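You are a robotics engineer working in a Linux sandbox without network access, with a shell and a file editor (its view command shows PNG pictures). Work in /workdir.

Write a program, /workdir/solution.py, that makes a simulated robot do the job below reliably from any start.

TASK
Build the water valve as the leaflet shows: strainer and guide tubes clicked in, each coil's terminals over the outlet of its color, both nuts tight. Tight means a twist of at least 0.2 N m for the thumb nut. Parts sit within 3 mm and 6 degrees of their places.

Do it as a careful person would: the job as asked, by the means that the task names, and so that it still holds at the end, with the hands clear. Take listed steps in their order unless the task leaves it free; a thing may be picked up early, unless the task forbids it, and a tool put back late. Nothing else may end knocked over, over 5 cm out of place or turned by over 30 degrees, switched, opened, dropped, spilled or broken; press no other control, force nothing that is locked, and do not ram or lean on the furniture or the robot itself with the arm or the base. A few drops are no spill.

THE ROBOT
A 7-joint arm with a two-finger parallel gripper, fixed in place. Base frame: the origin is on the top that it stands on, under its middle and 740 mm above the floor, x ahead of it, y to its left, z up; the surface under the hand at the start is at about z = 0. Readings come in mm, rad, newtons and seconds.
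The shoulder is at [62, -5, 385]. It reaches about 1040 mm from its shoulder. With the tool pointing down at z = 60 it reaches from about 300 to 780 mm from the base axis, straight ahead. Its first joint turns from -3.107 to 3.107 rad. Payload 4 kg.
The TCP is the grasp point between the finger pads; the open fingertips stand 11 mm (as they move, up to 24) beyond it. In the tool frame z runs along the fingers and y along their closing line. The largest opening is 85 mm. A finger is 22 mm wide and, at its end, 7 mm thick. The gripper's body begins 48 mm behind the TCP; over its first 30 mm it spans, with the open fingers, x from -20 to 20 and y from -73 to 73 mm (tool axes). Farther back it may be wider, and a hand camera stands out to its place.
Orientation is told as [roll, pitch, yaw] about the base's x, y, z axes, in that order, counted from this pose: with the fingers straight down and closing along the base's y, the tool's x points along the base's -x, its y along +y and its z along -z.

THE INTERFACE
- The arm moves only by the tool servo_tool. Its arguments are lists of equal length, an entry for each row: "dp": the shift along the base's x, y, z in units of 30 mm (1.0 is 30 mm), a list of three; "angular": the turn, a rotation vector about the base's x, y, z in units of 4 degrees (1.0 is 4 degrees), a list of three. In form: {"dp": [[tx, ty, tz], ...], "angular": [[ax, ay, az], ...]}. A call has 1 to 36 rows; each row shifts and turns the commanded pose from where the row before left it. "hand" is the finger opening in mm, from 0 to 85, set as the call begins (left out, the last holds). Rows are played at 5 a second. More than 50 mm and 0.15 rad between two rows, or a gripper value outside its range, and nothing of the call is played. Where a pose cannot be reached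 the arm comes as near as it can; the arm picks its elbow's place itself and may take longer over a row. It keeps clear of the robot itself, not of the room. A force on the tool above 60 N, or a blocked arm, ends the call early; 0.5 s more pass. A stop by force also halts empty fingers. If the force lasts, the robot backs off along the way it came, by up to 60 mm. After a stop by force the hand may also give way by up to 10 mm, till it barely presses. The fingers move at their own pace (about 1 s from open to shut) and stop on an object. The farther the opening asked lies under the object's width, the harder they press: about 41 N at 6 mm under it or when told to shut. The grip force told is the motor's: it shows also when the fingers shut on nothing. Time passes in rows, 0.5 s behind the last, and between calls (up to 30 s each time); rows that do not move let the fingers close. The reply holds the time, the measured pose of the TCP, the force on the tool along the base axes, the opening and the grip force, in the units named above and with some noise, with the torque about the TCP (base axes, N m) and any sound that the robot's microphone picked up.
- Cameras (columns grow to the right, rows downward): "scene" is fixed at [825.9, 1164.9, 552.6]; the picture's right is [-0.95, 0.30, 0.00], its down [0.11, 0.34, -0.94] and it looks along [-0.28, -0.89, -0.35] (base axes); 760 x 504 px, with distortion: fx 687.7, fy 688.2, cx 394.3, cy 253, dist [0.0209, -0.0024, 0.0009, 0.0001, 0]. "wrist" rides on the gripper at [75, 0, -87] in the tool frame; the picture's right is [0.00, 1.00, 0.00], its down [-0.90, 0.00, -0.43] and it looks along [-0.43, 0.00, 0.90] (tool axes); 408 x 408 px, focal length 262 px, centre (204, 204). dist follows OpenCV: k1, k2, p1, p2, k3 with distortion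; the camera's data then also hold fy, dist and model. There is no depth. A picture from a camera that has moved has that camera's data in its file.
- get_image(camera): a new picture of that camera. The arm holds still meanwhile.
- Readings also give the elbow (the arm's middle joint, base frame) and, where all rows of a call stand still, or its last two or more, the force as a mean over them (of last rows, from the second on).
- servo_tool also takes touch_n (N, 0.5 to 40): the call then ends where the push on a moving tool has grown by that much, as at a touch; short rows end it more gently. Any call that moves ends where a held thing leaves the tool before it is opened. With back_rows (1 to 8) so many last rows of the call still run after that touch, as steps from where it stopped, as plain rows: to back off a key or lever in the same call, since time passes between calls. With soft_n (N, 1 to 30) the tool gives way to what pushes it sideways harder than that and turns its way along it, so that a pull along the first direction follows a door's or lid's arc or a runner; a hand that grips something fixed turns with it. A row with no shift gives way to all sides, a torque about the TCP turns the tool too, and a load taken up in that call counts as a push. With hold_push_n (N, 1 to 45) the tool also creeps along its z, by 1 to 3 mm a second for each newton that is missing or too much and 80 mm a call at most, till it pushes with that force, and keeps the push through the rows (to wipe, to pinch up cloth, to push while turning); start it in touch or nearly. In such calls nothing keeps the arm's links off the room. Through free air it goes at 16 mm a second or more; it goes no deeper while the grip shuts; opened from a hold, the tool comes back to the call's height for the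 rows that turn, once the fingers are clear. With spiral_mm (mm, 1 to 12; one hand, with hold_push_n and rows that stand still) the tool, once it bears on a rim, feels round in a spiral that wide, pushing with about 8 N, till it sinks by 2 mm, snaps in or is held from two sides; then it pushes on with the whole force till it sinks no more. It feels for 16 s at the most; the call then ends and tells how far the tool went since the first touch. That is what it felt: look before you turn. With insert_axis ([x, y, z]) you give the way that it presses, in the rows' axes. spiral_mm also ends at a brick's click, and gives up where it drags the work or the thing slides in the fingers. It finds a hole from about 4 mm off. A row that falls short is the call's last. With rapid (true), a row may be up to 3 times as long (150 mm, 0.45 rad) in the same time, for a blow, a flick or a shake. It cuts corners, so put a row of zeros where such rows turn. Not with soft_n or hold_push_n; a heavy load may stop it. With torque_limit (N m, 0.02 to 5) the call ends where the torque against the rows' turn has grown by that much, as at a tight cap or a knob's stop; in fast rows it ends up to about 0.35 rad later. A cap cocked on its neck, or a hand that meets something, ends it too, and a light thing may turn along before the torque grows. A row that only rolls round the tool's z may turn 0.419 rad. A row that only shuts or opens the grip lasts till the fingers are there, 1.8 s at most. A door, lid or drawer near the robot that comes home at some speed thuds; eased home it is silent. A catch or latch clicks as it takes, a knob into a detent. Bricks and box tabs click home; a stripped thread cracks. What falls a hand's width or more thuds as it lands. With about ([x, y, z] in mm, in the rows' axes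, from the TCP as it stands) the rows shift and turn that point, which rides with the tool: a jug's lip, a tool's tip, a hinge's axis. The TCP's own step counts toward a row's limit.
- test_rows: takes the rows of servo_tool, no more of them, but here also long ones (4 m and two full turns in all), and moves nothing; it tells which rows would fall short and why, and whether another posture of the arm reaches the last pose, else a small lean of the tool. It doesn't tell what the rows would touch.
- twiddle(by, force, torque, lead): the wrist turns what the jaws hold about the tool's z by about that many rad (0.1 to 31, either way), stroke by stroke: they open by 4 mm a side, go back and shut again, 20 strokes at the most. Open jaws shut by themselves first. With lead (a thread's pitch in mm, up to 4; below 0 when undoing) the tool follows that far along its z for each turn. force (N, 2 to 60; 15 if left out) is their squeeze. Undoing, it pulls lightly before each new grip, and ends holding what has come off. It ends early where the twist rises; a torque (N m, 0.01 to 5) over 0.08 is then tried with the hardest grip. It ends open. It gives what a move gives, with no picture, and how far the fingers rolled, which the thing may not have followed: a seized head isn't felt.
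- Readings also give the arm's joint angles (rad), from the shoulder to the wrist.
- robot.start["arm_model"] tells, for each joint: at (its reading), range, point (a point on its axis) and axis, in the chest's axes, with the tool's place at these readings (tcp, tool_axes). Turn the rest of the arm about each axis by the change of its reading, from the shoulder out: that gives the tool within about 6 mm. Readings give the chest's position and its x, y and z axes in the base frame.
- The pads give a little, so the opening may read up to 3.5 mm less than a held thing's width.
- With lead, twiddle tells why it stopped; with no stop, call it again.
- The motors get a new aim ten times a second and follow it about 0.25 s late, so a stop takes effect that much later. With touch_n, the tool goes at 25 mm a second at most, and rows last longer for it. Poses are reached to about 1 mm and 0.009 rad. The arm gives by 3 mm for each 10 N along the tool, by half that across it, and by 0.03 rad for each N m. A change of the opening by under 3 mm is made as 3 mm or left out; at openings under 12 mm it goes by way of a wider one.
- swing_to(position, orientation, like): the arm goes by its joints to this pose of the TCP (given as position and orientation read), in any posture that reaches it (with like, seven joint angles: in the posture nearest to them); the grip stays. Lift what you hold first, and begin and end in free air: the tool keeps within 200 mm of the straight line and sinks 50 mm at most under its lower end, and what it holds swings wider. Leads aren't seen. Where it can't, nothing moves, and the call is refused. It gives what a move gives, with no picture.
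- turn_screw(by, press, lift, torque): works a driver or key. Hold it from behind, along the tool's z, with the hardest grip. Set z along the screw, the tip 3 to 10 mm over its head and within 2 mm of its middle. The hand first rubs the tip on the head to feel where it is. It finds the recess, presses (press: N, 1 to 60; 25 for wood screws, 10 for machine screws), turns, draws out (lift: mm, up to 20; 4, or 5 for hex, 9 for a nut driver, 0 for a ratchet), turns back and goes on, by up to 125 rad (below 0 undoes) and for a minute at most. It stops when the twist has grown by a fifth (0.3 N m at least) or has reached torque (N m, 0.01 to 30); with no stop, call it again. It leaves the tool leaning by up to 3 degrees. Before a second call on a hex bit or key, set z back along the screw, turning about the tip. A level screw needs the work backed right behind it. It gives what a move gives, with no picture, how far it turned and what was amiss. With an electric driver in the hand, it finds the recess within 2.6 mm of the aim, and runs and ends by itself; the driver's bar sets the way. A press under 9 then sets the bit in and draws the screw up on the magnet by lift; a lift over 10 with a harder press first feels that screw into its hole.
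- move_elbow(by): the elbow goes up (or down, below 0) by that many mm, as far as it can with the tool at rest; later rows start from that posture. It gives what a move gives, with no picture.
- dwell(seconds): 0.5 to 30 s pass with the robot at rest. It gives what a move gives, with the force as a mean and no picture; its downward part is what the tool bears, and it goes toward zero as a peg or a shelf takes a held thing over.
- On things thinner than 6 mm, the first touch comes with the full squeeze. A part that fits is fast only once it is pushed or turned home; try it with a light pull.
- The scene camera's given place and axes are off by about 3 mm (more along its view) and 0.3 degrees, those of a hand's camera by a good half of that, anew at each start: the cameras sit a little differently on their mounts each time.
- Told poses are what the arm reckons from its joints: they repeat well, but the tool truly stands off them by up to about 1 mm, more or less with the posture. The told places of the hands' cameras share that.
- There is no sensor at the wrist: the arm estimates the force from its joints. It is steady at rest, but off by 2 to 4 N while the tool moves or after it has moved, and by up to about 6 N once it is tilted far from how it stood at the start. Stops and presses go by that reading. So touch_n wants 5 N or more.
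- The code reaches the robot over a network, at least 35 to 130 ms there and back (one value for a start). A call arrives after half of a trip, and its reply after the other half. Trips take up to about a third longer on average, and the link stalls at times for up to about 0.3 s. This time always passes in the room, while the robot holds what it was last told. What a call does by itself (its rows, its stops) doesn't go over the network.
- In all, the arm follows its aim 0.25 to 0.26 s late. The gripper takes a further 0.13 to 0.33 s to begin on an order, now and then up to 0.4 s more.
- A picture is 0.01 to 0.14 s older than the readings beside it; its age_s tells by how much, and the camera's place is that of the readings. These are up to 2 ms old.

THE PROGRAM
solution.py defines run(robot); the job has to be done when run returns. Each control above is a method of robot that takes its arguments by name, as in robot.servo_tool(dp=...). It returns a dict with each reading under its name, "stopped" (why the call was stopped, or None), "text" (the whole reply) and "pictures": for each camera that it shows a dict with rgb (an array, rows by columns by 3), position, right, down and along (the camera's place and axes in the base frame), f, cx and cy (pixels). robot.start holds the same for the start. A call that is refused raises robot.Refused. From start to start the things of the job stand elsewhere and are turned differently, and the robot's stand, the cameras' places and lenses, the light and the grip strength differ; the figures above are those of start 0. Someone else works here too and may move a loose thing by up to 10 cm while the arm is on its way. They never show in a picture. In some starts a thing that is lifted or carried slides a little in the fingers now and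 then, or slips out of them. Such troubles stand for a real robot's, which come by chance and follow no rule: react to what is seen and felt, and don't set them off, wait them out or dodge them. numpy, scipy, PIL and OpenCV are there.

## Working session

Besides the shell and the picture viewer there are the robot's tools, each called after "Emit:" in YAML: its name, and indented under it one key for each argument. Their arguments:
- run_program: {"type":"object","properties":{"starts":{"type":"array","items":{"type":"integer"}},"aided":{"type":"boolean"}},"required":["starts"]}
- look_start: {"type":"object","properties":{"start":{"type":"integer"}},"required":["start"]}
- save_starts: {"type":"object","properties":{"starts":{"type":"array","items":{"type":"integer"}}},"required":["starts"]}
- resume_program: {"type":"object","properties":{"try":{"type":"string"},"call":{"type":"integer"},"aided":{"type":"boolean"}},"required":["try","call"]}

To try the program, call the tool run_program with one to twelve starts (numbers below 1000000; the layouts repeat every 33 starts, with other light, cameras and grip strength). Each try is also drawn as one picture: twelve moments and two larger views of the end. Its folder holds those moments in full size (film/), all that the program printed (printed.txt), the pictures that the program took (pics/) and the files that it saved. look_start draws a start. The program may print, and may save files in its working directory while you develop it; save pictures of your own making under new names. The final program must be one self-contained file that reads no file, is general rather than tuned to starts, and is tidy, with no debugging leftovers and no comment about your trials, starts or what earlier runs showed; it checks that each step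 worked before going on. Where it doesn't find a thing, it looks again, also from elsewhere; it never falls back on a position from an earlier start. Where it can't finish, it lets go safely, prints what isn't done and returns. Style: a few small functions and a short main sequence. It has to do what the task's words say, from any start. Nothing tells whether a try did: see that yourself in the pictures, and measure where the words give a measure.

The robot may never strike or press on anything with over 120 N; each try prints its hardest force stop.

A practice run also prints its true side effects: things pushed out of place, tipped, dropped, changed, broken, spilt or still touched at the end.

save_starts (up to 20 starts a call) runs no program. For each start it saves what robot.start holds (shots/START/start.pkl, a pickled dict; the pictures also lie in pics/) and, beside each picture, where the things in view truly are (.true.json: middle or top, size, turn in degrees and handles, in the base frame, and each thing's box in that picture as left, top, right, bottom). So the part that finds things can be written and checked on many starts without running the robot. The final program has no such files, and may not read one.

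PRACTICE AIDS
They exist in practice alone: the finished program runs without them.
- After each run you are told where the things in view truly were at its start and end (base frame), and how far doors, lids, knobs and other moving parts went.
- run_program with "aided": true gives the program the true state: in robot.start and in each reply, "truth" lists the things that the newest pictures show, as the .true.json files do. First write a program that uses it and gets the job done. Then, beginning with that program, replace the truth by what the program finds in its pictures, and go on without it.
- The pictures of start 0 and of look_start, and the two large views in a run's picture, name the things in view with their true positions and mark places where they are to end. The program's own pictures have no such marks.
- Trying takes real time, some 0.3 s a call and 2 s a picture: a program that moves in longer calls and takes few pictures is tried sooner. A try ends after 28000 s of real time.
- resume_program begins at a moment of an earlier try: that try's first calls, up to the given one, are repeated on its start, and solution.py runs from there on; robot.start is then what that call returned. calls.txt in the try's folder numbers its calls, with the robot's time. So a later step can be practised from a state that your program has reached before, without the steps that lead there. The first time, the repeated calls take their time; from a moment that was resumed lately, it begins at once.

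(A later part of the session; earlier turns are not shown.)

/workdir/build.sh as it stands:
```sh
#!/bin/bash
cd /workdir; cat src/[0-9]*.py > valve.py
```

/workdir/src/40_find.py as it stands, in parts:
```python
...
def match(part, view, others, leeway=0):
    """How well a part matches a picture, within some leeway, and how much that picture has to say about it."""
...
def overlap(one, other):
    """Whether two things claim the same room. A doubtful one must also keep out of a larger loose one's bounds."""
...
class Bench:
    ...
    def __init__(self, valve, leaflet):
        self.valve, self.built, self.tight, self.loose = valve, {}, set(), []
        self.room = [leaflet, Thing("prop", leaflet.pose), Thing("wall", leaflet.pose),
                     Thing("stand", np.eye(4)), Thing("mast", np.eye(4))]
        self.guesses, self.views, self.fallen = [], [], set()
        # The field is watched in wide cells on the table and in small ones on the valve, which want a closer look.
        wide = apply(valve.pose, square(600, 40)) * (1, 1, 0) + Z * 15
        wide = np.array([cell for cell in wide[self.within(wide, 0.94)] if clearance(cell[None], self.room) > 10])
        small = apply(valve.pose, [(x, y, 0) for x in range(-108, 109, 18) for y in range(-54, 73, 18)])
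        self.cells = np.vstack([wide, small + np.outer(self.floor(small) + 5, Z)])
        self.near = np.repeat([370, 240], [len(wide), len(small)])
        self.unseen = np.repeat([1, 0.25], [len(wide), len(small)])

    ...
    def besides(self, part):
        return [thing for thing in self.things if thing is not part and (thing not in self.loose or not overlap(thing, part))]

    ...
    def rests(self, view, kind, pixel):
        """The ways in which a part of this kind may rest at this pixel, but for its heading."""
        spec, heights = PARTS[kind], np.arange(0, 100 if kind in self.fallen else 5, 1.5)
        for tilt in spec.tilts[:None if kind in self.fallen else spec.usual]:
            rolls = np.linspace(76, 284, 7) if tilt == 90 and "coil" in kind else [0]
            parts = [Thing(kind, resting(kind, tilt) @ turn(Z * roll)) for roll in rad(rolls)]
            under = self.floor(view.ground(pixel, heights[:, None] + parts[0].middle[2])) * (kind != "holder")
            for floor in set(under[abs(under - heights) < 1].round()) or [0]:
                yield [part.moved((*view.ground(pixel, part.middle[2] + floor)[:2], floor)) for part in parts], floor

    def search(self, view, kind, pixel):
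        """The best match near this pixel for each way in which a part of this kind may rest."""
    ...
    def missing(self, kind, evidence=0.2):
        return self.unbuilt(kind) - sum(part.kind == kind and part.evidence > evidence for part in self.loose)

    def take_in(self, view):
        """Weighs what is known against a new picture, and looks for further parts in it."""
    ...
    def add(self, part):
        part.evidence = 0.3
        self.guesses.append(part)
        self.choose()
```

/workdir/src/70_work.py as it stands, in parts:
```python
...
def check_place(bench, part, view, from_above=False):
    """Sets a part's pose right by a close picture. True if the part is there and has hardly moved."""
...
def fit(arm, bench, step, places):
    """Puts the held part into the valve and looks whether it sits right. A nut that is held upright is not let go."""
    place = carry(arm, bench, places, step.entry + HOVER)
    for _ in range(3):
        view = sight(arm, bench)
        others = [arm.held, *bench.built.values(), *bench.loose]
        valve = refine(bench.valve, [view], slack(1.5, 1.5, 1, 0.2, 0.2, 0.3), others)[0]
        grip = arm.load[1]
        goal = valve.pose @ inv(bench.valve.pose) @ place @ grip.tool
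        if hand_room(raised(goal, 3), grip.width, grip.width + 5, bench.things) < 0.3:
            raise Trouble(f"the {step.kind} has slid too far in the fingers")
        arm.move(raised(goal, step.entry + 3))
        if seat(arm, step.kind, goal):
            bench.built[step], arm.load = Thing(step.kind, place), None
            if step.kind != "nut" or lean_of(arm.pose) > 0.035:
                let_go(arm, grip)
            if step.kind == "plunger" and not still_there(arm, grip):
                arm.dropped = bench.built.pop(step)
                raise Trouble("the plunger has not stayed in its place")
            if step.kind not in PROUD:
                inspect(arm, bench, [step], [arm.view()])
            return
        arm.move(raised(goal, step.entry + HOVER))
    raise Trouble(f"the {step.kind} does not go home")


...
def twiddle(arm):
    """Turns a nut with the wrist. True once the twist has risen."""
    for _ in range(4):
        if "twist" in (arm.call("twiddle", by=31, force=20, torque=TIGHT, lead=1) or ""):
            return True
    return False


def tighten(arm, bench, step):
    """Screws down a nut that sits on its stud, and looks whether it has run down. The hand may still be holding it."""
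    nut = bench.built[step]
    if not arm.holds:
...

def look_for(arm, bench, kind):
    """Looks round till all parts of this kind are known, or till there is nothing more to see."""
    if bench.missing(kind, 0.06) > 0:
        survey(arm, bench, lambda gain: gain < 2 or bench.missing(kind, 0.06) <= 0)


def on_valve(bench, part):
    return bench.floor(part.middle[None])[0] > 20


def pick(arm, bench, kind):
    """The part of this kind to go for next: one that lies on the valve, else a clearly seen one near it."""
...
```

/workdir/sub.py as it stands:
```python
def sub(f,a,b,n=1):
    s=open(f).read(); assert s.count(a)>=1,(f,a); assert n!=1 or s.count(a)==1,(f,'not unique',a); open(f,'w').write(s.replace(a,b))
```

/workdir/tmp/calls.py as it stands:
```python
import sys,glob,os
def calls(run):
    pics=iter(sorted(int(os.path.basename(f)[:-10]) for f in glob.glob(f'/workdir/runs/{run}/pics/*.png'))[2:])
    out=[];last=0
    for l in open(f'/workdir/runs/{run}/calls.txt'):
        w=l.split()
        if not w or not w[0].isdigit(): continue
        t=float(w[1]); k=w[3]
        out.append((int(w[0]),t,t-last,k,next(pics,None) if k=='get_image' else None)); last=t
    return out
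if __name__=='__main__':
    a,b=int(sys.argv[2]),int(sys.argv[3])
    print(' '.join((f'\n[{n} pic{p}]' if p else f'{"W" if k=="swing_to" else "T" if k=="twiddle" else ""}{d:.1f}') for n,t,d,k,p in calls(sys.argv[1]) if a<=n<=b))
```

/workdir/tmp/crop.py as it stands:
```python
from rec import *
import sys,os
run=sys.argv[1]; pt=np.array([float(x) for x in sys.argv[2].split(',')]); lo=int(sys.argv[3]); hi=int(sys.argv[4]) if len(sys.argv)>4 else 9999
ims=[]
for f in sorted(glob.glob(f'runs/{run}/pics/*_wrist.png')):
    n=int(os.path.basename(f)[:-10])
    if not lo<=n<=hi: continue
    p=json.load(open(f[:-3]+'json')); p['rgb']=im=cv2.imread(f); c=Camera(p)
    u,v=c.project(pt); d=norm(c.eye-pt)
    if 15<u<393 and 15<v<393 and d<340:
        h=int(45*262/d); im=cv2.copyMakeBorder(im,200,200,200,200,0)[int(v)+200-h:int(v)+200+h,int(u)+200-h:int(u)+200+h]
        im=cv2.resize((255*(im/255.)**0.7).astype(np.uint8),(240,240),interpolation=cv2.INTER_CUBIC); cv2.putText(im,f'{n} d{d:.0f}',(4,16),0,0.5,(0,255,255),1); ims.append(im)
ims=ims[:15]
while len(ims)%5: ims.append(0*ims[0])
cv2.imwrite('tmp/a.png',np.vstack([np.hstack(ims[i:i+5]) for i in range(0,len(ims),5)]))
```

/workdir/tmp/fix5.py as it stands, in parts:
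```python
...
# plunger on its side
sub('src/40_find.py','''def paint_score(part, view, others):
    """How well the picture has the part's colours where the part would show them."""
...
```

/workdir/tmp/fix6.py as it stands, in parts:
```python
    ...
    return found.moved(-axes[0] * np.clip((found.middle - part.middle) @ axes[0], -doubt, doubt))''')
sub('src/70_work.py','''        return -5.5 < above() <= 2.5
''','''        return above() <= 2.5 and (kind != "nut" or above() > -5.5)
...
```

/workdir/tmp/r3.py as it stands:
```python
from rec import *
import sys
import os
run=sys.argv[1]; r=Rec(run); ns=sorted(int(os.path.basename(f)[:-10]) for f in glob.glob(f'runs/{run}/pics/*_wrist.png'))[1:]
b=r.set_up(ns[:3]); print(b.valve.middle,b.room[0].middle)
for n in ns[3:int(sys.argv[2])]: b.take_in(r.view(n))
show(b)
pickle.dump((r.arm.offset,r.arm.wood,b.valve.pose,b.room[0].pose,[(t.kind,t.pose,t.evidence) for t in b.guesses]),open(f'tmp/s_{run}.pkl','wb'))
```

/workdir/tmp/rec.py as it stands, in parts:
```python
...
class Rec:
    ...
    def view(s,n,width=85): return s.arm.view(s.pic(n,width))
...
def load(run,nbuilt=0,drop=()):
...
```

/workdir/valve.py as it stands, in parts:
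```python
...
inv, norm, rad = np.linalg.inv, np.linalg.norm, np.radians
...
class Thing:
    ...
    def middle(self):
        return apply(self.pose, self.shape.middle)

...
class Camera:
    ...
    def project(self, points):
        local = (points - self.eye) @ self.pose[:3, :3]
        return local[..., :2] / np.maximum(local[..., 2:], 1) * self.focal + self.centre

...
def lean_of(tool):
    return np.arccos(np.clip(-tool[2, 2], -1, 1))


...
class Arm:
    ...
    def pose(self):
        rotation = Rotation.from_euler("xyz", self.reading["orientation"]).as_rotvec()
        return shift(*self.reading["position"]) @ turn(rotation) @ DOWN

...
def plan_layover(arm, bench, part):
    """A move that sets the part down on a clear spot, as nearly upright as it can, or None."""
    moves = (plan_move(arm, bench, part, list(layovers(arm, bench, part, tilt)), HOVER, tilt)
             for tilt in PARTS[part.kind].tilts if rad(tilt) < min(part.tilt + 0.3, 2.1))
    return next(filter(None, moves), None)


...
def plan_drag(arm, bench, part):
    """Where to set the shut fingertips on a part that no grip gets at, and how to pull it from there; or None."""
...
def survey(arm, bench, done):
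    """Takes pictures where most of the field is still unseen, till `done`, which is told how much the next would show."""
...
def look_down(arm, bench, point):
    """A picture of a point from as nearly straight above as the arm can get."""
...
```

```bash
cd /workdir; export PYTHONPATH=$PYTHONPATH:tmp; cat > tmp/g1.py <<'E'
import pickle,glob,sys
for f in sorted(glob.glob('runs/02[2-6]*/log.pkl')):
    fh=open(f,'rb'); out=[]; prev=None; k=0
    while len(out)<8 and k<420:
        try: n,name,kw,r,t=pickle.load(fh)
        except Exception: break
        k+=1
        if name=='servo_tool' and abs(kw.get('hand',0)-9.6)<0.01: out.append(f"{r['width']:.1f}/{r['finger_force']:.1f}"); prev=True
        elif prev and name=='servo_tool': out[-1]+=f">{r['width']:.1f}/{r['finger_force']:.1f}"; prev=None
    print(f[5:-8],' '.join(out))
E
timeout 550 python tmp/g1.py
```

```text
022_start67 
022_start68 
022_start72 
022_start75 10.9/4.6>10.9/4.9 10.9/5.0>10.9/5.1 10.5/5.8>10.5/6.1
022_start78 10.4/6.2>10.4/6.8 10.4/5.9>10.4/5.5 9.9/0.1 9.9/0.0>23.9/0.0 10.4/6.1>10.4/5.6
022_start85 8.7/9.0>9.9/0.3 10.5/4.7>10.5/4.2 10.5/0.1 10.5/0.0>24.3/0.0 9.3/8.0>9.3/8.2 10.5/5.0>10.5/4.2
022_start87 10.5/5.1>10.5/5.9 9.8/7.2>9.8/7.1 10.5/5.7>10.1/5.3
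022_start90 10.8/4.9>10.8/5.3 10.3/5.2>10.3/5.4 9.9/7.4>9.9/7.5
022_start93 10.5/5.4>10.5/5.2 10.5/5.0>10.5/5.5 10.7/6.0>10.7/5.8
022_start94 10.5/4.3>10.5/4.6 10.5/5.6>10.5/5.7 12.3/6.7>8.7/0.0 13.5/0.9 9.9/4.3>9.9/5.7
022_start95 
022_start98 10.8/4.8>10.8/5.3 10.8/5.6>10.8/4.9 10.4/6.4>10.4/6.8
023_start66 10.8/5.7>10.8/5.5 10.8/5.5>10.8/5.4 10.8/6.1>10.8/6.0
023_start69 10.8/6.1>10.8/5.7 10.8/6.0>10.8/6.0 10.5/5.2>10.5/5.6
023_start70 10.5/3.5>9.3/0.1 10.8/4.5>10.8/5.3 11.2/5.6>10.8/6.2 10.5/5.1>10.5/6.3
023_start72 11.2/5.8>11.2/5.6 11.2/6.0>11.2/5.2 11.2/5.7>11.2/6.0
023_start74 11.2/6.2>11.2/6.3 11.2/5.5>11.2/6.1 11.2/5.2>11.2/4.9
023_start77 10.8/7.3>10.8/7.4 10.4/6.9>10.4/7.2 9.2/15.2>9.2/14.9
023_start78 10.4/6.1>10.4/5.8 12.0/6.5>10.4/5.5 14.4/1.6>10.8/5.8
023_start79 10.8/6.1>10.8/6.2 10.8/5.7>10.8/5.9 10.8/5.3>10.8/5.7
023_start83 9.9/0.0 9.9/0.0>24.1/0.0 10.7/6.6>10.7/6.4 10.7/6.1>10.7/5.6 10.7/4.9>10.7/5.0
023_start86 11.2/4.7>11.2/4.5 8.8/14.3>8.8/14.2 10.4/6.0>10.1/0.0 13.7/5.4>10.1/0.0 13.1/6.7>10.4/5.5
023_start88 10.8/6.4>10.8/6.5 8.8/0.2 8.8/0.0>24.8/0.0 10.8/5.1>10.8/4.5 10.8/5.2>10.8/5.2
023_start98 10.8/5.0>10.8/5.0 10.4/6.2>10.4/5.9 9.6/10.5>8.4/0.0 10.0/8.6>10.0/8.7
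025_start69 10.8/5.5>10.8/5.1 10.8/6.0>10.8/5.3 10.8/4.7>10.8/5.2
025_start71 12.0/6.8>10.4/5.3 12.9/7.5>11.2/5.0 11.2/5.0>11.2/4.8
025_start72 10.9/6.6>10.9/6.5 10.4/6.7>10.4/6.4 8.7/14.3>8.7/13.4
025_start76 10.7/6.1>10.7/5.5 10.7/5.2>10.7/5.2 11.1/5.8>11.1/5.7
025_start78 10.4/5.9>10.4/6.3 10.8/7.6>10.4/5.2 9.7/10.5>9.7/10.7
025_start80 10.4/6.6>10.4/6.2 10.4/5.7>10.4/5.7 9.2/11.1>9.2/11.2
025_start82 9.4/8.3>9.4/7.9 10.1/0.1 10.1/0.1>24.1/0.0 8.8/11.4>8.8/10.7 10.5/5.1>10.5/5.4
025_start84 10.8/6.2>10.8/5.7 11.6/4.7>11.6/5.4 10.0/9.4>10.0/9.6
025_start89 11.2/5.5>11.2/6.0 10.8/5.2>10.8/5.1 10.8/4.9>10.8/5.2
025_start91 12.2/7.0>9.3/0.0 10.9/5.0>10.9/4.6 10.9/4.9>10.9/4.7 10.9/4.9>10.9/4.8
025_start97 10.8/6.8>10.8/6.8 10.8/7.7>10.4/7.7 10.4/3.8>10.8/5.6
025_start98 10.4/6.1>10.4/6.3 10.0/7.7>10.0/6.9 10.8/5.9>10.8/6.0
026_start203 11.2/5.5>11.2/6.0 11.5/5.4>11.5/5.8 10.5/9.3>10.5/8.3
026_start204 10.4/3.7>10.8/5.2 10.8/6.5>10.8/6.3 11.2/5.4>9.5/0.1 14.8/22.9>14.8/22.8 7.9/23.1>7.9/22.3
026_start205 10.9/6.4>10.9/6.1 10.4/6.6>10.4/6.2 10.9/7.0>10.9/6.7
026_start206 10.8/6.3>10.8/6.4 10.4/6.4>10.4/7.2 10.8/8.6>10.4/6.6
026_start207 10.4/6.1>10.4/6.8 9.6/12.3>9.6/12.4 10.9/6.1>10.9/6.6
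026_start208 10.8/5.9>10.8/6.3 10.8/5.1>10.8/5.7 11.2/5.2>11.2/5.7
026_start209 10.6/5.1>10.6/5.6 10.6/6.7>10.6/6.4 10.6/6.5>10.6/6.5
026_start210 10.4/6.4>10.4/6.2 8.5/14.4>8.5/14.2 11.6/5.9>8.8/0.1 10.0/6.1>10.0/6.2
026_start211 10.4/5.6>10.4/4.9 11.6/8.9>10.7/5.6 9.9/6.2>9.9/5.6
026_start212 10.7/7.1>10.7/7.3 10.4/6.7>10.4/6.6 9.9/9.0>9.6/9.1
026_start213 10.6/5.3>10.6/5.0 11.6/7.3>10.6/5.9 10.9/8.4>9.9/5.7
026_start214 10.9/5.1>10.9/5.1 10.9/5.3>10.9/4.7 10.6/4.8>10.6/5.5
```

```bash
cd /workdir; export PYTHONPATH=$PYTHONPATH:tmp; cat > tmp/g2.py <<'E'
import pickle,glob,sys,numpy as np
for run in ['022_start78','022_start85','023_start83','023_start88','025_start82']:
    fh=open(f'runs/{run}/log.pkl','rb'); L=[]
    for k in range(420):
        try: n,name,kw,r,t=pickle.load(fh)
        except Exception: break
        if name=='note': continue
        r.pop('pictures',None); L.append((n,name,kw,r))
    for i,(n,name,kw,r) in enumerate(L):
        if name=='servo_tool' and abs(kw.get('hand',0)-9.6)<0.01 and r['finger_force']<0.5 and 'hand' in L[i+1][2] and L[i+1][2]['hand']<10:
            print(run); p=np.array(r['position'])
            for n,name,kw,r in L[i-4:i+9]:
                tr=[(np.round(t.get('middle',t.get('top')),1).tolist()) for t in r.get('truth',[]) if 'diaphragm' in str(t.get('name',t.get('thing',t))) and np.linalg.norm(np.array(t.get('middle',t.get('top')))[:2]-p[:2])<120] if name=='get_image' else ''
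                print('  ',n,name,np.round(r.get('position',[0]),1),np.round(r.get('orientation',[0]),2),round(r.get('width',0),1),r.get('stopped'),np.round(r.get('ft_force',[0]),0),tr)
E
timeout 550 python tmp/g2.py 2>&1 | cut -c1-200
```

```text
022_start78
   88 servo_tool [218.3 676.2  82.6] [ 0.    0.   -1.83] 34.0 None [-1.  0. -1.] 
Traceback (most recent call last):
  File "/workdir/tmp/g2.py", line 13, in <module>
    tr=[(np.round(t.get('middle',t.get('top')),1).tolist()) for t in r.get('truth',[]) if 'diaphragm' in str(t.get('name',t.get('thing',t))) and np.linalg.norm(np.array(t.get('middle',t.get('top')))[:
                                                                                                                                                                ~~~~~~~~~~~~~~~~~~~~~~~~~~~~~~~~~~~~~~^^
IndexError: too many indices for array: array is 0-dimensional, but 1 were indexed
```

```bash
cd /workdir; export PYTHONPATH=$PYTHONPATH:tmp; sed -i "s/t.get('middle',t.get('top'))/t.get('middle',t.get('centre',t.get('center')))/g" tmp/g2.py; python - <<'E'
import pickle
fh=open('/workdir/runs/022_start78/log.pkl','rb'); r=pickle.load(fh)[3]; t=r['truth']; print(type(t), (t[0] if isinstance(t,list) else {k:str(v)[:300] for k,v in t.items()}))
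E
```

```text
<class 'list'> {'name': 'diaphragm', 'centre': [190.0, 264.0, 8.0], 'size': [24.0, 24.0, 15.0], 'yaw': 142.0, 'tilt': 0, 'foot_top_z': [0.0, 15.0]}
```

```bash
cd /workdir; export PYTHONPATH=$PYTHONPATH:tmp; timeout 550 python tmp/g2.py 2>&1 | cut -c1-170 | grep -v swing_to | head -64
```

```text
022_start78
   88 servo_tool [218.3 676.2  82.6] [ 0.    0.   -1.83] 34.0 None [-1.  0. -1.] 
   89 get_image [0] [0] 0 None [0] [[218.0, 674.0, 8.0]]
   90 servo_tool [218.2 672.1  69.4] [-0.    0.   -1.84] 34.0 None [ 0.  2. -0.] 
   91 servo_tool [218.3 674.7  32.9] [ 0.   -0.   -1.83] 34.0 None [ 0.  1. -1.] 
   92 servo_tool [218.6 674.8  32.4] [ 0.   -0.   -1.83] 9.9 None [ 1.  0. -2.] 
   93 servo_tool [218.6 674.8  32.4] [ 0.   -0.   -1.83] 9.9 None [ 1.  1. -2.] 
   94 servo_tool [218.6 674.8  32.4] [ 0.   -0.   -1.83] 23.9 None [ 1.  0. -2.] 
   95 servo_tool [219.1 675.2  83.1] [ 0.   -0.   -1.83] 23.9 None [-0.  1. -2.] 
   96 get_image [0] [0] 0 None [0] [[256.0, 733.0, 8.0]]
   98 servo_tool [253.2 721.5  82.7] [-0.    0.17 -1.84] 34.0 None [ 0. -0. -2.] 
   99 get_image [0] [0] 0 None [0] [[256.0, 733.0, 8.0]]
   100 servo_tool [253.4 723.3  71.8] [ 0.    0.18 -1.83] 34.0 None [ 0.  1. -2.] 
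022_start85
   76 servo_tool [465.3 194.6  82.3] [ 0.    0.   -2.35] 33.3 None [-1.  0.  0.] 
   77 get_image [0] [0] 0 None [0] [[468.0, 196.0, 8.0]]
   78 servo_tool [466.1 194.9  69.7] [ 0.    0.   -2.36] 33.3 None [-1.  1.  1.] 
   79 servo_tool [467.  194.   32.7] [-0.   -0.   -2.36] 33.3 None [-1.  0. -1.] 
   80 servo_tool [467.  194.   32.8] [-0.   -0.   -2.36] 10.5 None [-1.  0. -1.] 
   81 servo_tool [467.  194.   32.8] [-0.   -0.   -2.36] 10.5 None [-1.  0. -1.] 
   82 servo_tool [467.  194.   32.8] [-0.   -0.   -2.36] 24.3 None [-1.  0. -1.] 
   83 servo_tool [466.6 194.   82.8] [-0.   -0.   -2.36] 24.3 None [-0.  0. -0.] 
   84 dwell [466.9 194.4  83. ] [-0.   -0.   -2.36] 24.3 None [ 0.  1. -1.] 
   85 dwell [467.  194.4  83. ] [-0.   -0.   -2.36] 24.3 None [ 0.  1. -0.] 
   86 get_image [0] [0] 0 None [0] [[441.0, 269.0, 8.0]]
   88 servo_tool [439.3 267.9  82.1] [-0.   -0.   -2.35] 33.3 None [0. 1. 0.] 
023_start83
   149 servo_tool [ 264.4 -206.7   81.6] [ 0.  -0.   2.1] 33.9 None [-1.  1. -1.] 
   150 get_image [0] [0] 0 None [0] [[265.0, -206.0, 8.0]]
   151 servo_tool [ 265.2 -206.    69.7] [ 0.   -0.    2.09] 33.9 None [ 0. -0. -1.] 
   152 servo_tool [ 265.1 -205.9   32.2] [ 0.  -0.   2.1] 33.9 None [-0.  0.  0.] 
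   153 servo_tool [ 265.  -205.8   32.3] [0.   0.01 2.1 ] 9.9 None [1. 1. 0.] 
   154 servo_tool [ 265.  -205.8   32.4] [0.   0.01 2.1 ] 9.9 None [1. 0. 0.] 
   155 servo_tool [ 265.  -205.8   32.4] [0.   0.01 2.1 ] 24.1 None [1. 1. 0.] 
   156 servo_tool [ 264.2 -205.4   83.2] [0.   0.01 2.1 ] 24.1 None [ 2. -1. -1.] 
   157 dwell [ 264.6 -205.3   82.5] [0.   0.01 2.1 ] 24.1 None [ 2. -1. -1.] 
   158 dwell [ 264.6 -205.3   82.5] [0.   0.01 2.1 ] 24.1 None [ 2. -1. -2.] 
   159 get_image [0] [0] 0 None [0] [[284.0, -147.0, 8.0]]
   161 servo_tool [ 231.9 -276.1  139.2] [0.   0.   1.62] 85.3 None [ 1.  0. -1.] 
023_start88
   66 servo_tool [803.8 240.6  84.1] [-0.    0.26 -2.87] 33.2 None [0. 0. 2.] 
   67 get_image [0] [0] 0 None [0] [[820.0, 247.0, 8.0]]
   68 servo_tool [805.9 242.3  70.8] [ 0.    0.26 -2.88] 33.2 None [ 1. -2.  1.] 
   69 servo_tool [815.  243.7  34.7] [-0.    0.26 -2.88] 33.2 None [-1. -2.  0.] 
   70 servo_tool [814.7 243.8  34.3] [-0.    0.26 -2.88] 8.8 None [-1. -2.  0.] 
   71 servo_tool [814.7 243.7  34.3] [-0.    0.26 -2.88] 8.8 None [-1. -2. -0.] 
   72 servo_tool [814.7 243.7  34.3] [-0.    0.26 -2.88] 24.8 None [-1. -2.  0.] 
   73 servo_tool [801.6 241.3  82.9] [-0.    0.26 -2.88] 24.8 None [ 1. -3. -0.] 
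   74 get_image [0] [0] 0 None [0] [[912.0, 227.0, 8.0]]
   76 servo_tool [610.9 429.   82.4] [ 0.   -0.   -2.36] 33.6 None [ 0. -1.  1.] 
   77 get_image [0] [0] 0 None [0] [[912.0, 227.0, 8.0]]
   78 servo_tool [609.7 428.6  70.5] [ 0.    0.   -2.36] 33.6 None [ 1. -2.  2.] 
025_start82
   79 servo_tool [368.9 282.9  82.3] [ 0.    0.   -0.52] 33.2 None [ 0. -1.  0.] 
   80 get_image [0] [0] 0 None [0] [[366.0, 282.0, 8.0]]
   81 servo_tool [368.9 282.3  70.4] [ 0.    0.   -0.52] 33.2 None [ 2. -2. -0.] 
   82 servo_tool [368.9 281.6  31.7] [ 0.   -0.   -0.52] 33.2 None [ 1. -2.  0.] 
   83 servo_tool [368.9 281.6  31.8] [ 0.   -0.   -0.52] 10.1 None [ 1. -2.  0.] 
   84 servo_tool [368.9 281.6  31.9] [ 0.   -0.   -0.52] 10.1 None [ 1. -2.  0.] 
   85 servo_tool [368.9 281.6  31.8] [ 0.   -0.   -0.52] 24.1 None [ 1. -2.  0.] 
   86 servo_tool [368.4 281.4  82.4] [ 0.   -0.   -0.52] 24.1 None [ 1. -2.  1.] 
   87 get_image [0] [0] 0 None [0] [[279.0, 274.0, 8.0]]
   89 servo_tool [279.4 273.9  81.5] [-0.    0.   -0.53] 33.2 None [ 1. -0.  1.] 
   90 get_image [0] [0] 0 None [0] [[279.0, 274.0, 8.0]]
```

Emit:
save_starts:
  starts: [1023]

```text
shots/1023: start.pkl, pics/000_scene.true.json, pics/000_wrist.true.json
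```

```bash
cd /workdir; export PYTHONPATH=$PYTHONPATH:tmp; python - <<'E'
from sub import sub
sub('src/40_find.py',"""        self.guesses, self.views, self.fallen = [], [], set()
""","""        self.guesses, self.views, self.fallen = [], [], set()
        self.propped = None  # a kind of part that is looked for at every tilt, as it may lean on something
""")
sub('src/40_find.py',"""        for tilt in spec.tilts[:None if kind in self.fallen else spec.usual]:
            rolls""","""        tilts = spec.tilts[:None if kind in self.fallen else spec.usual]
        for tilt in sorted({*tilts, *range(15, 180, 15)}) if kind == self.propped else tilts:
            rolls""")
E
./build.sh; python tmp/r3.py 031_start1023 11 | cut -c1-1200; cat > tmp/r10.py <<'E'
from rec import *
r,b=load('031_start1023',3,[(486,94),(762,233),(342,199)]); arm=r.arm
b.fallen.add('diaphragm'); b.propped='diaphragm'
for n in (108,191,245,248,285):
    t0=time.time(); v=r.view(n); b.take_in(v); print(n,round(time.time()-t0),[f'{t.middle.round()} t{np.degrees(t.tilt):.0f} e{t.evidence:.2f} {t in b.loose}' for t in b.guesses if t.kind=='diaphragm'])
    pt=np.array([557,232,14.]); 
    if n!=245: print('   ',[(round(np.degrees(f.tilt)),round(match(f,v,b.besides(f))[0],2)) for f in b.search(v,'diaphragm',v.project(pt))])
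E
timeout 500 python tmp/r10.py
```

```text
[385.42 -30.82  48.  ] [ 523.66 -171.31  131.74]
['holder[605. 132.   8.] t0 e0.46', 'yoke[ 216. -207.    7.] t0 e0.36', 'blue coil[ 412. -178.   14.] t0 e0.60', 'green coil[261. -49.  14.] t0 e0.57', 'tube[368. 119.  13.] t103 e0.60', 'strainer[309.  31.  14.] t0 e0.60', 'plunger[392. 190.  17.] t0 e0.49', 'diaphragm[485.  95.   8.] t0 e0.60', 'diaphragm[762. 235.   8.] t0 e0.56', 'tube[576. 234.  13.] t103 e0.28', 'plunger[593. 298.  17.] t0 e0.43', 'nut[ 185. -359.    9.] t0 e0.49', 'diaphragm[342. 200.   8.] t0 e0.39', 'brown coil[ 368. -415.   14.] t0 e0.17', 'plunger[585.  12.  17.] t0 e0.30', 'nut[ 313. -274.    9.] t0 e0.34', 'tube[734.  63.  13.] t103 e0.15']
108 6 ['[343. 200.   8.] t0 e0.17 True', '[345. 201.  10.] t15 e0.14 False', '[348. 202.  12.] t30 e0.07 False', '[350. 204.  14.] t45 e0.02 False', '[344. 201.  10.] t105 e0.01 False', '[344. 201.  10.] t108 e0.05 False', '[344. 201.  10.] t120 e0.09 False', '[349. 199.  10.] t150 e-0.01 False', '[349. 203.   9.] t165 e0.15 False', '[351. 203.   8.] t180 e-0.02 False', '[562. 232.   8.] t0 e-0.02 False', '[561. 232.  10.] t15 e0.04 False', '[558. 233.  12.] t30 e0.08 False', '[558. 233.  14.] t45 e0.17 False', '[559. 233.  14.] t60 e0.09 False', '[563. 226.  12.] t90 e0.02 False', '[568. 231.  10.] t108 e-0.03 False', '[562. 231.  11.] t135 e0.02 False', '[564. 233.  10.] t150 e0.05 False', '[562. 232.   8.] t0 e-0.03 False', '[560. 232.  10.] t15 e0.04 False', '[558. 233.  12.] t30 e0.07 False', '[558. 233.  14.] t45 e0.17 False', '[558. 233.  14.] t60 e0.09 False', '[563. 229.  12.] t90 e0.01 False', '[568. 230.  10.] t108 e-0.02 False', '[562. 235.  11.] t135 e0.03 False', '[564. 234.  10.] t150 e0.03 False', '[302. 531.  14.] t45 e0.00 False', '[293. 535.  14.]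 t60 e-0.00 False', '[281. 538.  10.] t105 e-0.00 False', '[284. 539.  10.] t108 e0.00 False', '[291. 534.  10.] t150 e0.00 False', '[304. 531.  14.] t45 e0.00 False', '[311. 521.  11.] t135 e-0.00 False']
    [(0, np.float64(0.46)), (15, np.float64(0.53)), (30, np.float64(0.6)), (45, np.float64(0.74)), (60, np.float64(0.58)), (75, np.float64(0.38)), (90, np.float64(0.51)), (105, np.float64(0.45)), (108, np.float64(0.47)), (120, np.float64(0.43)), (135, np.float64(0.5)), (150, np.float64(0.56)), (165, np.float64(0.45)), (180, np.float64(0.4))]
191 0 ['[343. 200.   8.] t0 e0.17 True', '[345. 201.  10.] t15 e0.14 False', '[348. 202.  12.] t30 e0.07 False', '[350. 204.  14.] t45 e0.02 False', '[344. 201.  10.] t105 e0.01 False', '[344. 201.  10.] t108 e0.05 False', '[344. 201.  10.] t120 e0.09 False', '[349. 199.  10.] t150 e-0.01 False', '[349. 203.   9.] t165 e0.15 False', '[351. 203.   8.] t180 e-0.02 False', '[562. 232.   8.] t0 e-0.11 False', '[561. 232.  10.] t15 e-0.02 False', '[558. 233.  12.] t30 e0.14 False', '[558. 233.  14.] t45 e0.30 False', '[559. 233.  14.] t60 e0.11 False', '[563. 226.  12.] t90 e-0.08 False', '[568. 231.  10.] t108 e-0.22 False', '[562. 231.  11.] t135 e0.02 False', '[564. 233.  10.] t150 e-0.03 False', '[562. 232.   8.] t0 e-0.11 False', '[560. 232.  10.] t15 e-0.01 False', '[558. 233.  12.] t30 e0.13 False', '[558. 233.  14.] t45 e0.30 True', '[558. 233.  14.] t60 e0.08 False', '[563. 229.  12.] t90 e-0.10 False', '[568. 230.  10.] t108 e-0.21 False', '[562. 235.  11.] t135 e-0.11 False', '[564. 234.  10.] t150 e-0.01 False', '[302. 531.  14.] t45 e0.00 False', '[293. 535.  14.] t60 e-0.00 False', '[281. 538.  10.] t105 e-0.00 False', '[284. 539.  10.] t108 e0.00 False', '[291. 534.  10.] t150 e0.00 False', '[304. 531.  14.] t45 e0.00 False',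 '[311. 521.  11.] t135 e-0.00 False']
    [(0, np.float64(0.36)), (15, np.float64(0.48)), (30, np.float64(0.57)), (45, np.float64(0.68)), (60, np.float64(0.42)), (75, np.float64(0.36)), (90, np.float64(0.29)), (105, np.float64(0.47)), (108, np.float64(0.46)), (120, np.float64(0.47)), (135, np.float64(0.43)), (150, np.float64(0.39)), (165, np.float64(0.47)), (180, np.float64(0.42))]
245 0 ['[343. 200.   8.] t0 e0.11 True', '[345. 201.  10.] t15 e0.06 False', '[348. 202.  12.] t30 e-0.00 False', '[350. 204.  14.] t45 e-0.04 False', '[344. 201.  10.] t105 e-0.01 False', '[344. 201.  10.] t108 e0.02 False', '[344. 201.  10.] t120 e0.07 False', '[349. 199.  10.] t150 e-0.07 False', '[349. 203.   9.] t165 e0.07 False', '[351. 203.   8.] t180 e-0.10 False', '[562. 232.   8.] t0 e-0.23 False', '[561. 232.  10.] t15 e-0.13 False', '[558. 233.  12.] t30 e0.13 False', '[558. 233.  14.] t45 e0.32 True', '[559. 233.  14.] t60 e0.05 False', '[563. 226.  12.] t90 e-0.27 False', '[562. 231.  11.] t135 e-0.09 False', '[564. 233.  10.] t150 e-0.16 False', '[562. 232.   8.] t0 e-0.23 False', '[560. 232.  10.] t15 e-0.14 False', '[558. 233.  12.] t30 e0.13 False', '[558. 233.  14.] t45 e0.32 False', '[558. 233.  14.] t60 e0.01 False', '[562. 235.  11.] t135 e-0.22 False', '[564. 234.  10.] t150 e-0.16 False', '[302. 531.  14.] t45 e0.00 False', '[293. 535.  14.] t60 e-0.00 False', '[281. 538.  10.] t105 e-0.00 False', '[284. 539.  10.] t108 e0.00 False', '[291. 534.  10.] t150 e0.00 False', '[304. 531.  14.] t45 e0.00 False', '[311. 521.  11.] t135 e-0.00 False']
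248 0 ['[343. 200.   8.] t0 e-0.15 False', '[345. 201.  10.] t15 e-0.20 False', '[348. 202.  12.] t30 e-0.27 False', '[344. 201.  10.] t105 e-0.27 False', '[344. 201.  10.] t108 e-0.24 False', '[344. 201.  10.] t120 e-0.20 False', '[349. 203.   9.] t165 e-0.19 False', '[562. 232.   8.] t0 e-0.22 False', '[561. 232.  10.] t15 e-0.04 False', '[558. 233.  12.] t30 e0.25 False', '[558. 233.  14.] t45 e0.48 True', '[559. 233.  14.] t60 e0.18 False', '[562. 231.  11.] t135 e-0.03 False', '[564. 233.  10.] t150 e-0.18 False', '[562. 232.   8.] t0 e-0.22 False', '[560. 232.  10.] t15 e-0.06 False', '[558. 233.  12.] t30 e0.25 False', '[558. 233.  14.] t45 e0.48 False', '[558. 233.  14.] t60 e0.15 False', '[562. 235.  11.] t135 e-0.16 False', '[564. 234.  10.] t150 e-0.10 False', '[302. 531.  14.] t45 e0.00 False', '[293. 535.  14.] t60 e-0.00 False', '[281. 538.  10.] t105 e-0.00 False', '[284. 539.  10.] t108 e0.00 False', '[291. 534.  10.] t150 e0.00 False', '[304. 531.  14.] t45 e0.00 False', '[311. 521.  11.] t135 e-0.01 False']
    [(0, np.float64(0.51)), (15, np.float64(0.59)), (30, np.float64(0.7)), (45, np.float64(0.8)), (60, np.float64(0.69)), (75, np.float64(0.51)), (90, np.float64(0.3)), (105, np.float64(0.43)), (108, np.float64(0.42)), (120, np.float64(0.42)), (135, np.float64(0.64)), (150, np.float64(0.52)), (165, np.float64(0.66)), (180, np.float64(0.52))]
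285 0 ['[562. 232.   8.] t0 e-0.24 False', '[561. 232.  10.] t15 e-0.04 False', '[558. 233.  12.] t30 e0.34 False', '[558. 233.  14.] t45 e0.60 True', '[559. 233.  14.] t60 e0.28 False', '[562. 231.  11.] t135 e0.02 False', '[564. 233.  10.] t150 e-0.13 False', '[562. 232.   8.] t0 e-0.24 False', '[560. 232.  10.] t15 e-0.06 False', '[558. 233.  12.] t30 e0.34 False', '[558. 233.  14.] t45 e0.60 False', '[558. 233.  14.] t60 e0.22 False', '[562. 235.  11.] t135 e-0.20 False', '[564. 234.  10.] t150 e-0.05 False', '[302. 531.  14.] t45 e-0.14 False', '[293. 535.  14.] t60 e-0.11 False', '[281. 538.  10.] t105 e-0.04 False', '[284. 539.  10.] t108 e-0.06 False', '[291. 534.  10.] t150 e-0.07 False', '[304. 531.  14.] t45 e-0.16 False', '[311. 521.  11.] t135 e-0.17 False']
    [(0, np.float64(0.45)), (15, np.float64(0.57)), (30, np.float64(0.64)), (45, np.float64(0.76)), (60, np.float64(0.65)), (75, np.float64(0.36)), (90, np.float64(0.4)), (105, np.float64(0.1)), (108, np.float64(0.33)), (120, np.float64(0.52)), (135, np.float64(0.55)), (150, np.float64(0.52)), (165, np.float64(0.46)), (180, np.float64(0.51))]
```

```bash
cd /workdir; export PYTHONPATH=$PYTHONPATH:tmp; python - <<'E'
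from sub import sub
sub('src/40_find.py',"""        for tilt in sorted({*tilts, *range(15, 180, 15)}) if kind == self.propped else tilts:
            rolls = np.linspace(76, 284, 7) if tilt == 90 and "coil" in kind else [0]
""","""        for tilt in sorted({*tilts, *range(22, 180, 23)}) if kind == self.propped else tilts:
            rolls = np.linspace(76, 284, 7) if "coil" in kind and tilt not in (0, 115, 180) else [0]
""")
sub('src/70_work.py',"""def look_for(arm, bench, kind):
    \"\"\"Looks round till all parts of this kind are known, or till there is nothing more to see.\"\"\"
    if bench.missing(kind, 0.06) > 0:
        survey(arm, bench, lambda gain: gain < 2 or bench.missing(kind, 0.06) <= 0)
""","""def look_for(arm, bench, kind):
    \"\"\"Looks round till all parts of this kind are known, and if that isn't enough, closely at the best hint of one.\"\"\"
    if bench.missing(kind, 0.06) > 0:
        survey(arm, bench, lambda gain: gain < 2 or bench.missing(kind, 0.06) <= 0)
    known = [part for part in bench.loose if part.kind == kind and part.evidence > 0.06]
    hints = [guess for guess in bench.guesses
             if guess.kind == kind and guess.evidence > 0.02 and not any(overlap(guess, part) for part in known)]
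    if hints and bench.missing(kind, 0.06) > 0:
        with contextlib.suppress(Trouble):
            bench.take_in(look_down(arm, bench, max(hints, key=lambda guess: guess.evidence).middle))
""")
sub('src/70_work.py',"""    for _ in range(3):
        look_for(arm, bench, kind)
        parts = [part for part in bench.loose if part.kind == kind]
        if parts:
            return min(parts, key=lambda part: (not on_valve(bench, part), -min(part.evidence, 0.1),
                                                norm(part.middle - bench.valve.middle)))
        bench.fallen.add(kind)
""","""    for _ in range(4):
        look_for(arm, bench, kind)
        parts = [part for part in bench.loose if part.kind == kind]
        bench.propped = kind if kind in bench.fallen and not parts else None
        if parts:
            return min(parts, key=lambda part: (not on_valve(bench, part), -min(part.evidence, 0.1),
                                                norm(part.middle - bench.valve.middle)))
        bench.fallen.add(kind)
""")
E
./build.sh; cat > tmp/r10.py <<'E'
from rec import *
r,b=load('031_start1023',3,[(486,94),(762,233),(342,199)]); arm=r.arm
b.fallen.add('diaphragm'); b.propped='diaphragm'
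for n in (191,245,248,285):
    t0=time.time(); v=r.view(n); b.take_in(v); print(n,round(time.time()-t0),[f'{t.middle.round()} t{np.degrees(t.tilt):.0f} e{t.evidence:.2f} {t in b.loose}' for t in b.guesses if t.kind=='diaphragm' and t.evidence>0.1])
p=pick(arm,b,'diaphragm'); print(check_place(b,p,v,True),p.middle,np.degrees(p.tilt),p.score)
t0=time.time(); m=plan_layover(arm,b,p); print(time.time()-t0,m and (np.degrees(lean_of(p.pose@m.grip.take)),np.degrees(lean_of(m.grip.rest@m.grip.tool)),m.grip.rest[2,2],m.grip.width,m.grip.opening))
d=plan_drag(arm,b,p); print(d and d.pull)
E
timeout 500 python tmp/r10.py
```

```text
191 5 ['[557. 233.  14.] t45 e0.13 False']
245 5 ['[557. 233.  14.] t45 e0.17 False', '[558.  90.  12.] t180 e0.10 False', '[558.  90.  12.] t180 e0.10 False', '[561.  86.  12.] t180 e0.12 False', '[561.  86.  12.] t180 e0.12 False', '[558. 233.  14.] t45 e0.19 False']
248 0 ['[558. 233.  12.] t30 e0.18 False', '[557. 233.  14.] t45 e0.38 True', '[557.  92.  17.] t30 e0.12 False', '[558.  90.  12.] t180 e0.19 False', '[560.  89.  16.] t22 e0.15 False', '[560.  92.  17.] t30 e0.16 False', '[558.  90.  12.] t180 e0.19 False', '[562.  87.  16.] t22 e0.12 False', '[561.  86.  12.] t180 e0.18 False', '[561.  86.  12.] t180 e0.18 False', '[557. 234.  12.] t30 e0.12 False', '[558. 233.  14.] t45 e0.38 False']
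285 0 ['[558. 233.  12.] t30 e0.27 False', '[557. 233.  14.] t45 e0.53 True', '[557.  92.  17.] t30 e0.13 False', '[558.  90.  12.] t180 e0.23 False', '[560.  89.  16.] t22 e0.16 False', '[560.  92.  17.] t30 e0.17 False', '[558.  90.  12.] t180 e0.23 False', '[562.  87.  16.] t22 e0.12 False', '[561.  86.  12.] t180 e0.20 False', '[561.  86.  12.] t180 e0.20 False', '[557. 234.  12.] t30 e0.18 False', '[558. 233.  14.] t45 e0.52 False']
True [557.78 233.2   13.34] 46.21293946645526 0.0
2.334590196609497 (np.float64(11.843070290927159), np.float64(45.0), np.float64(1.0), 15.6, 33.6)
[-42.43  42.43   0.  ]
```

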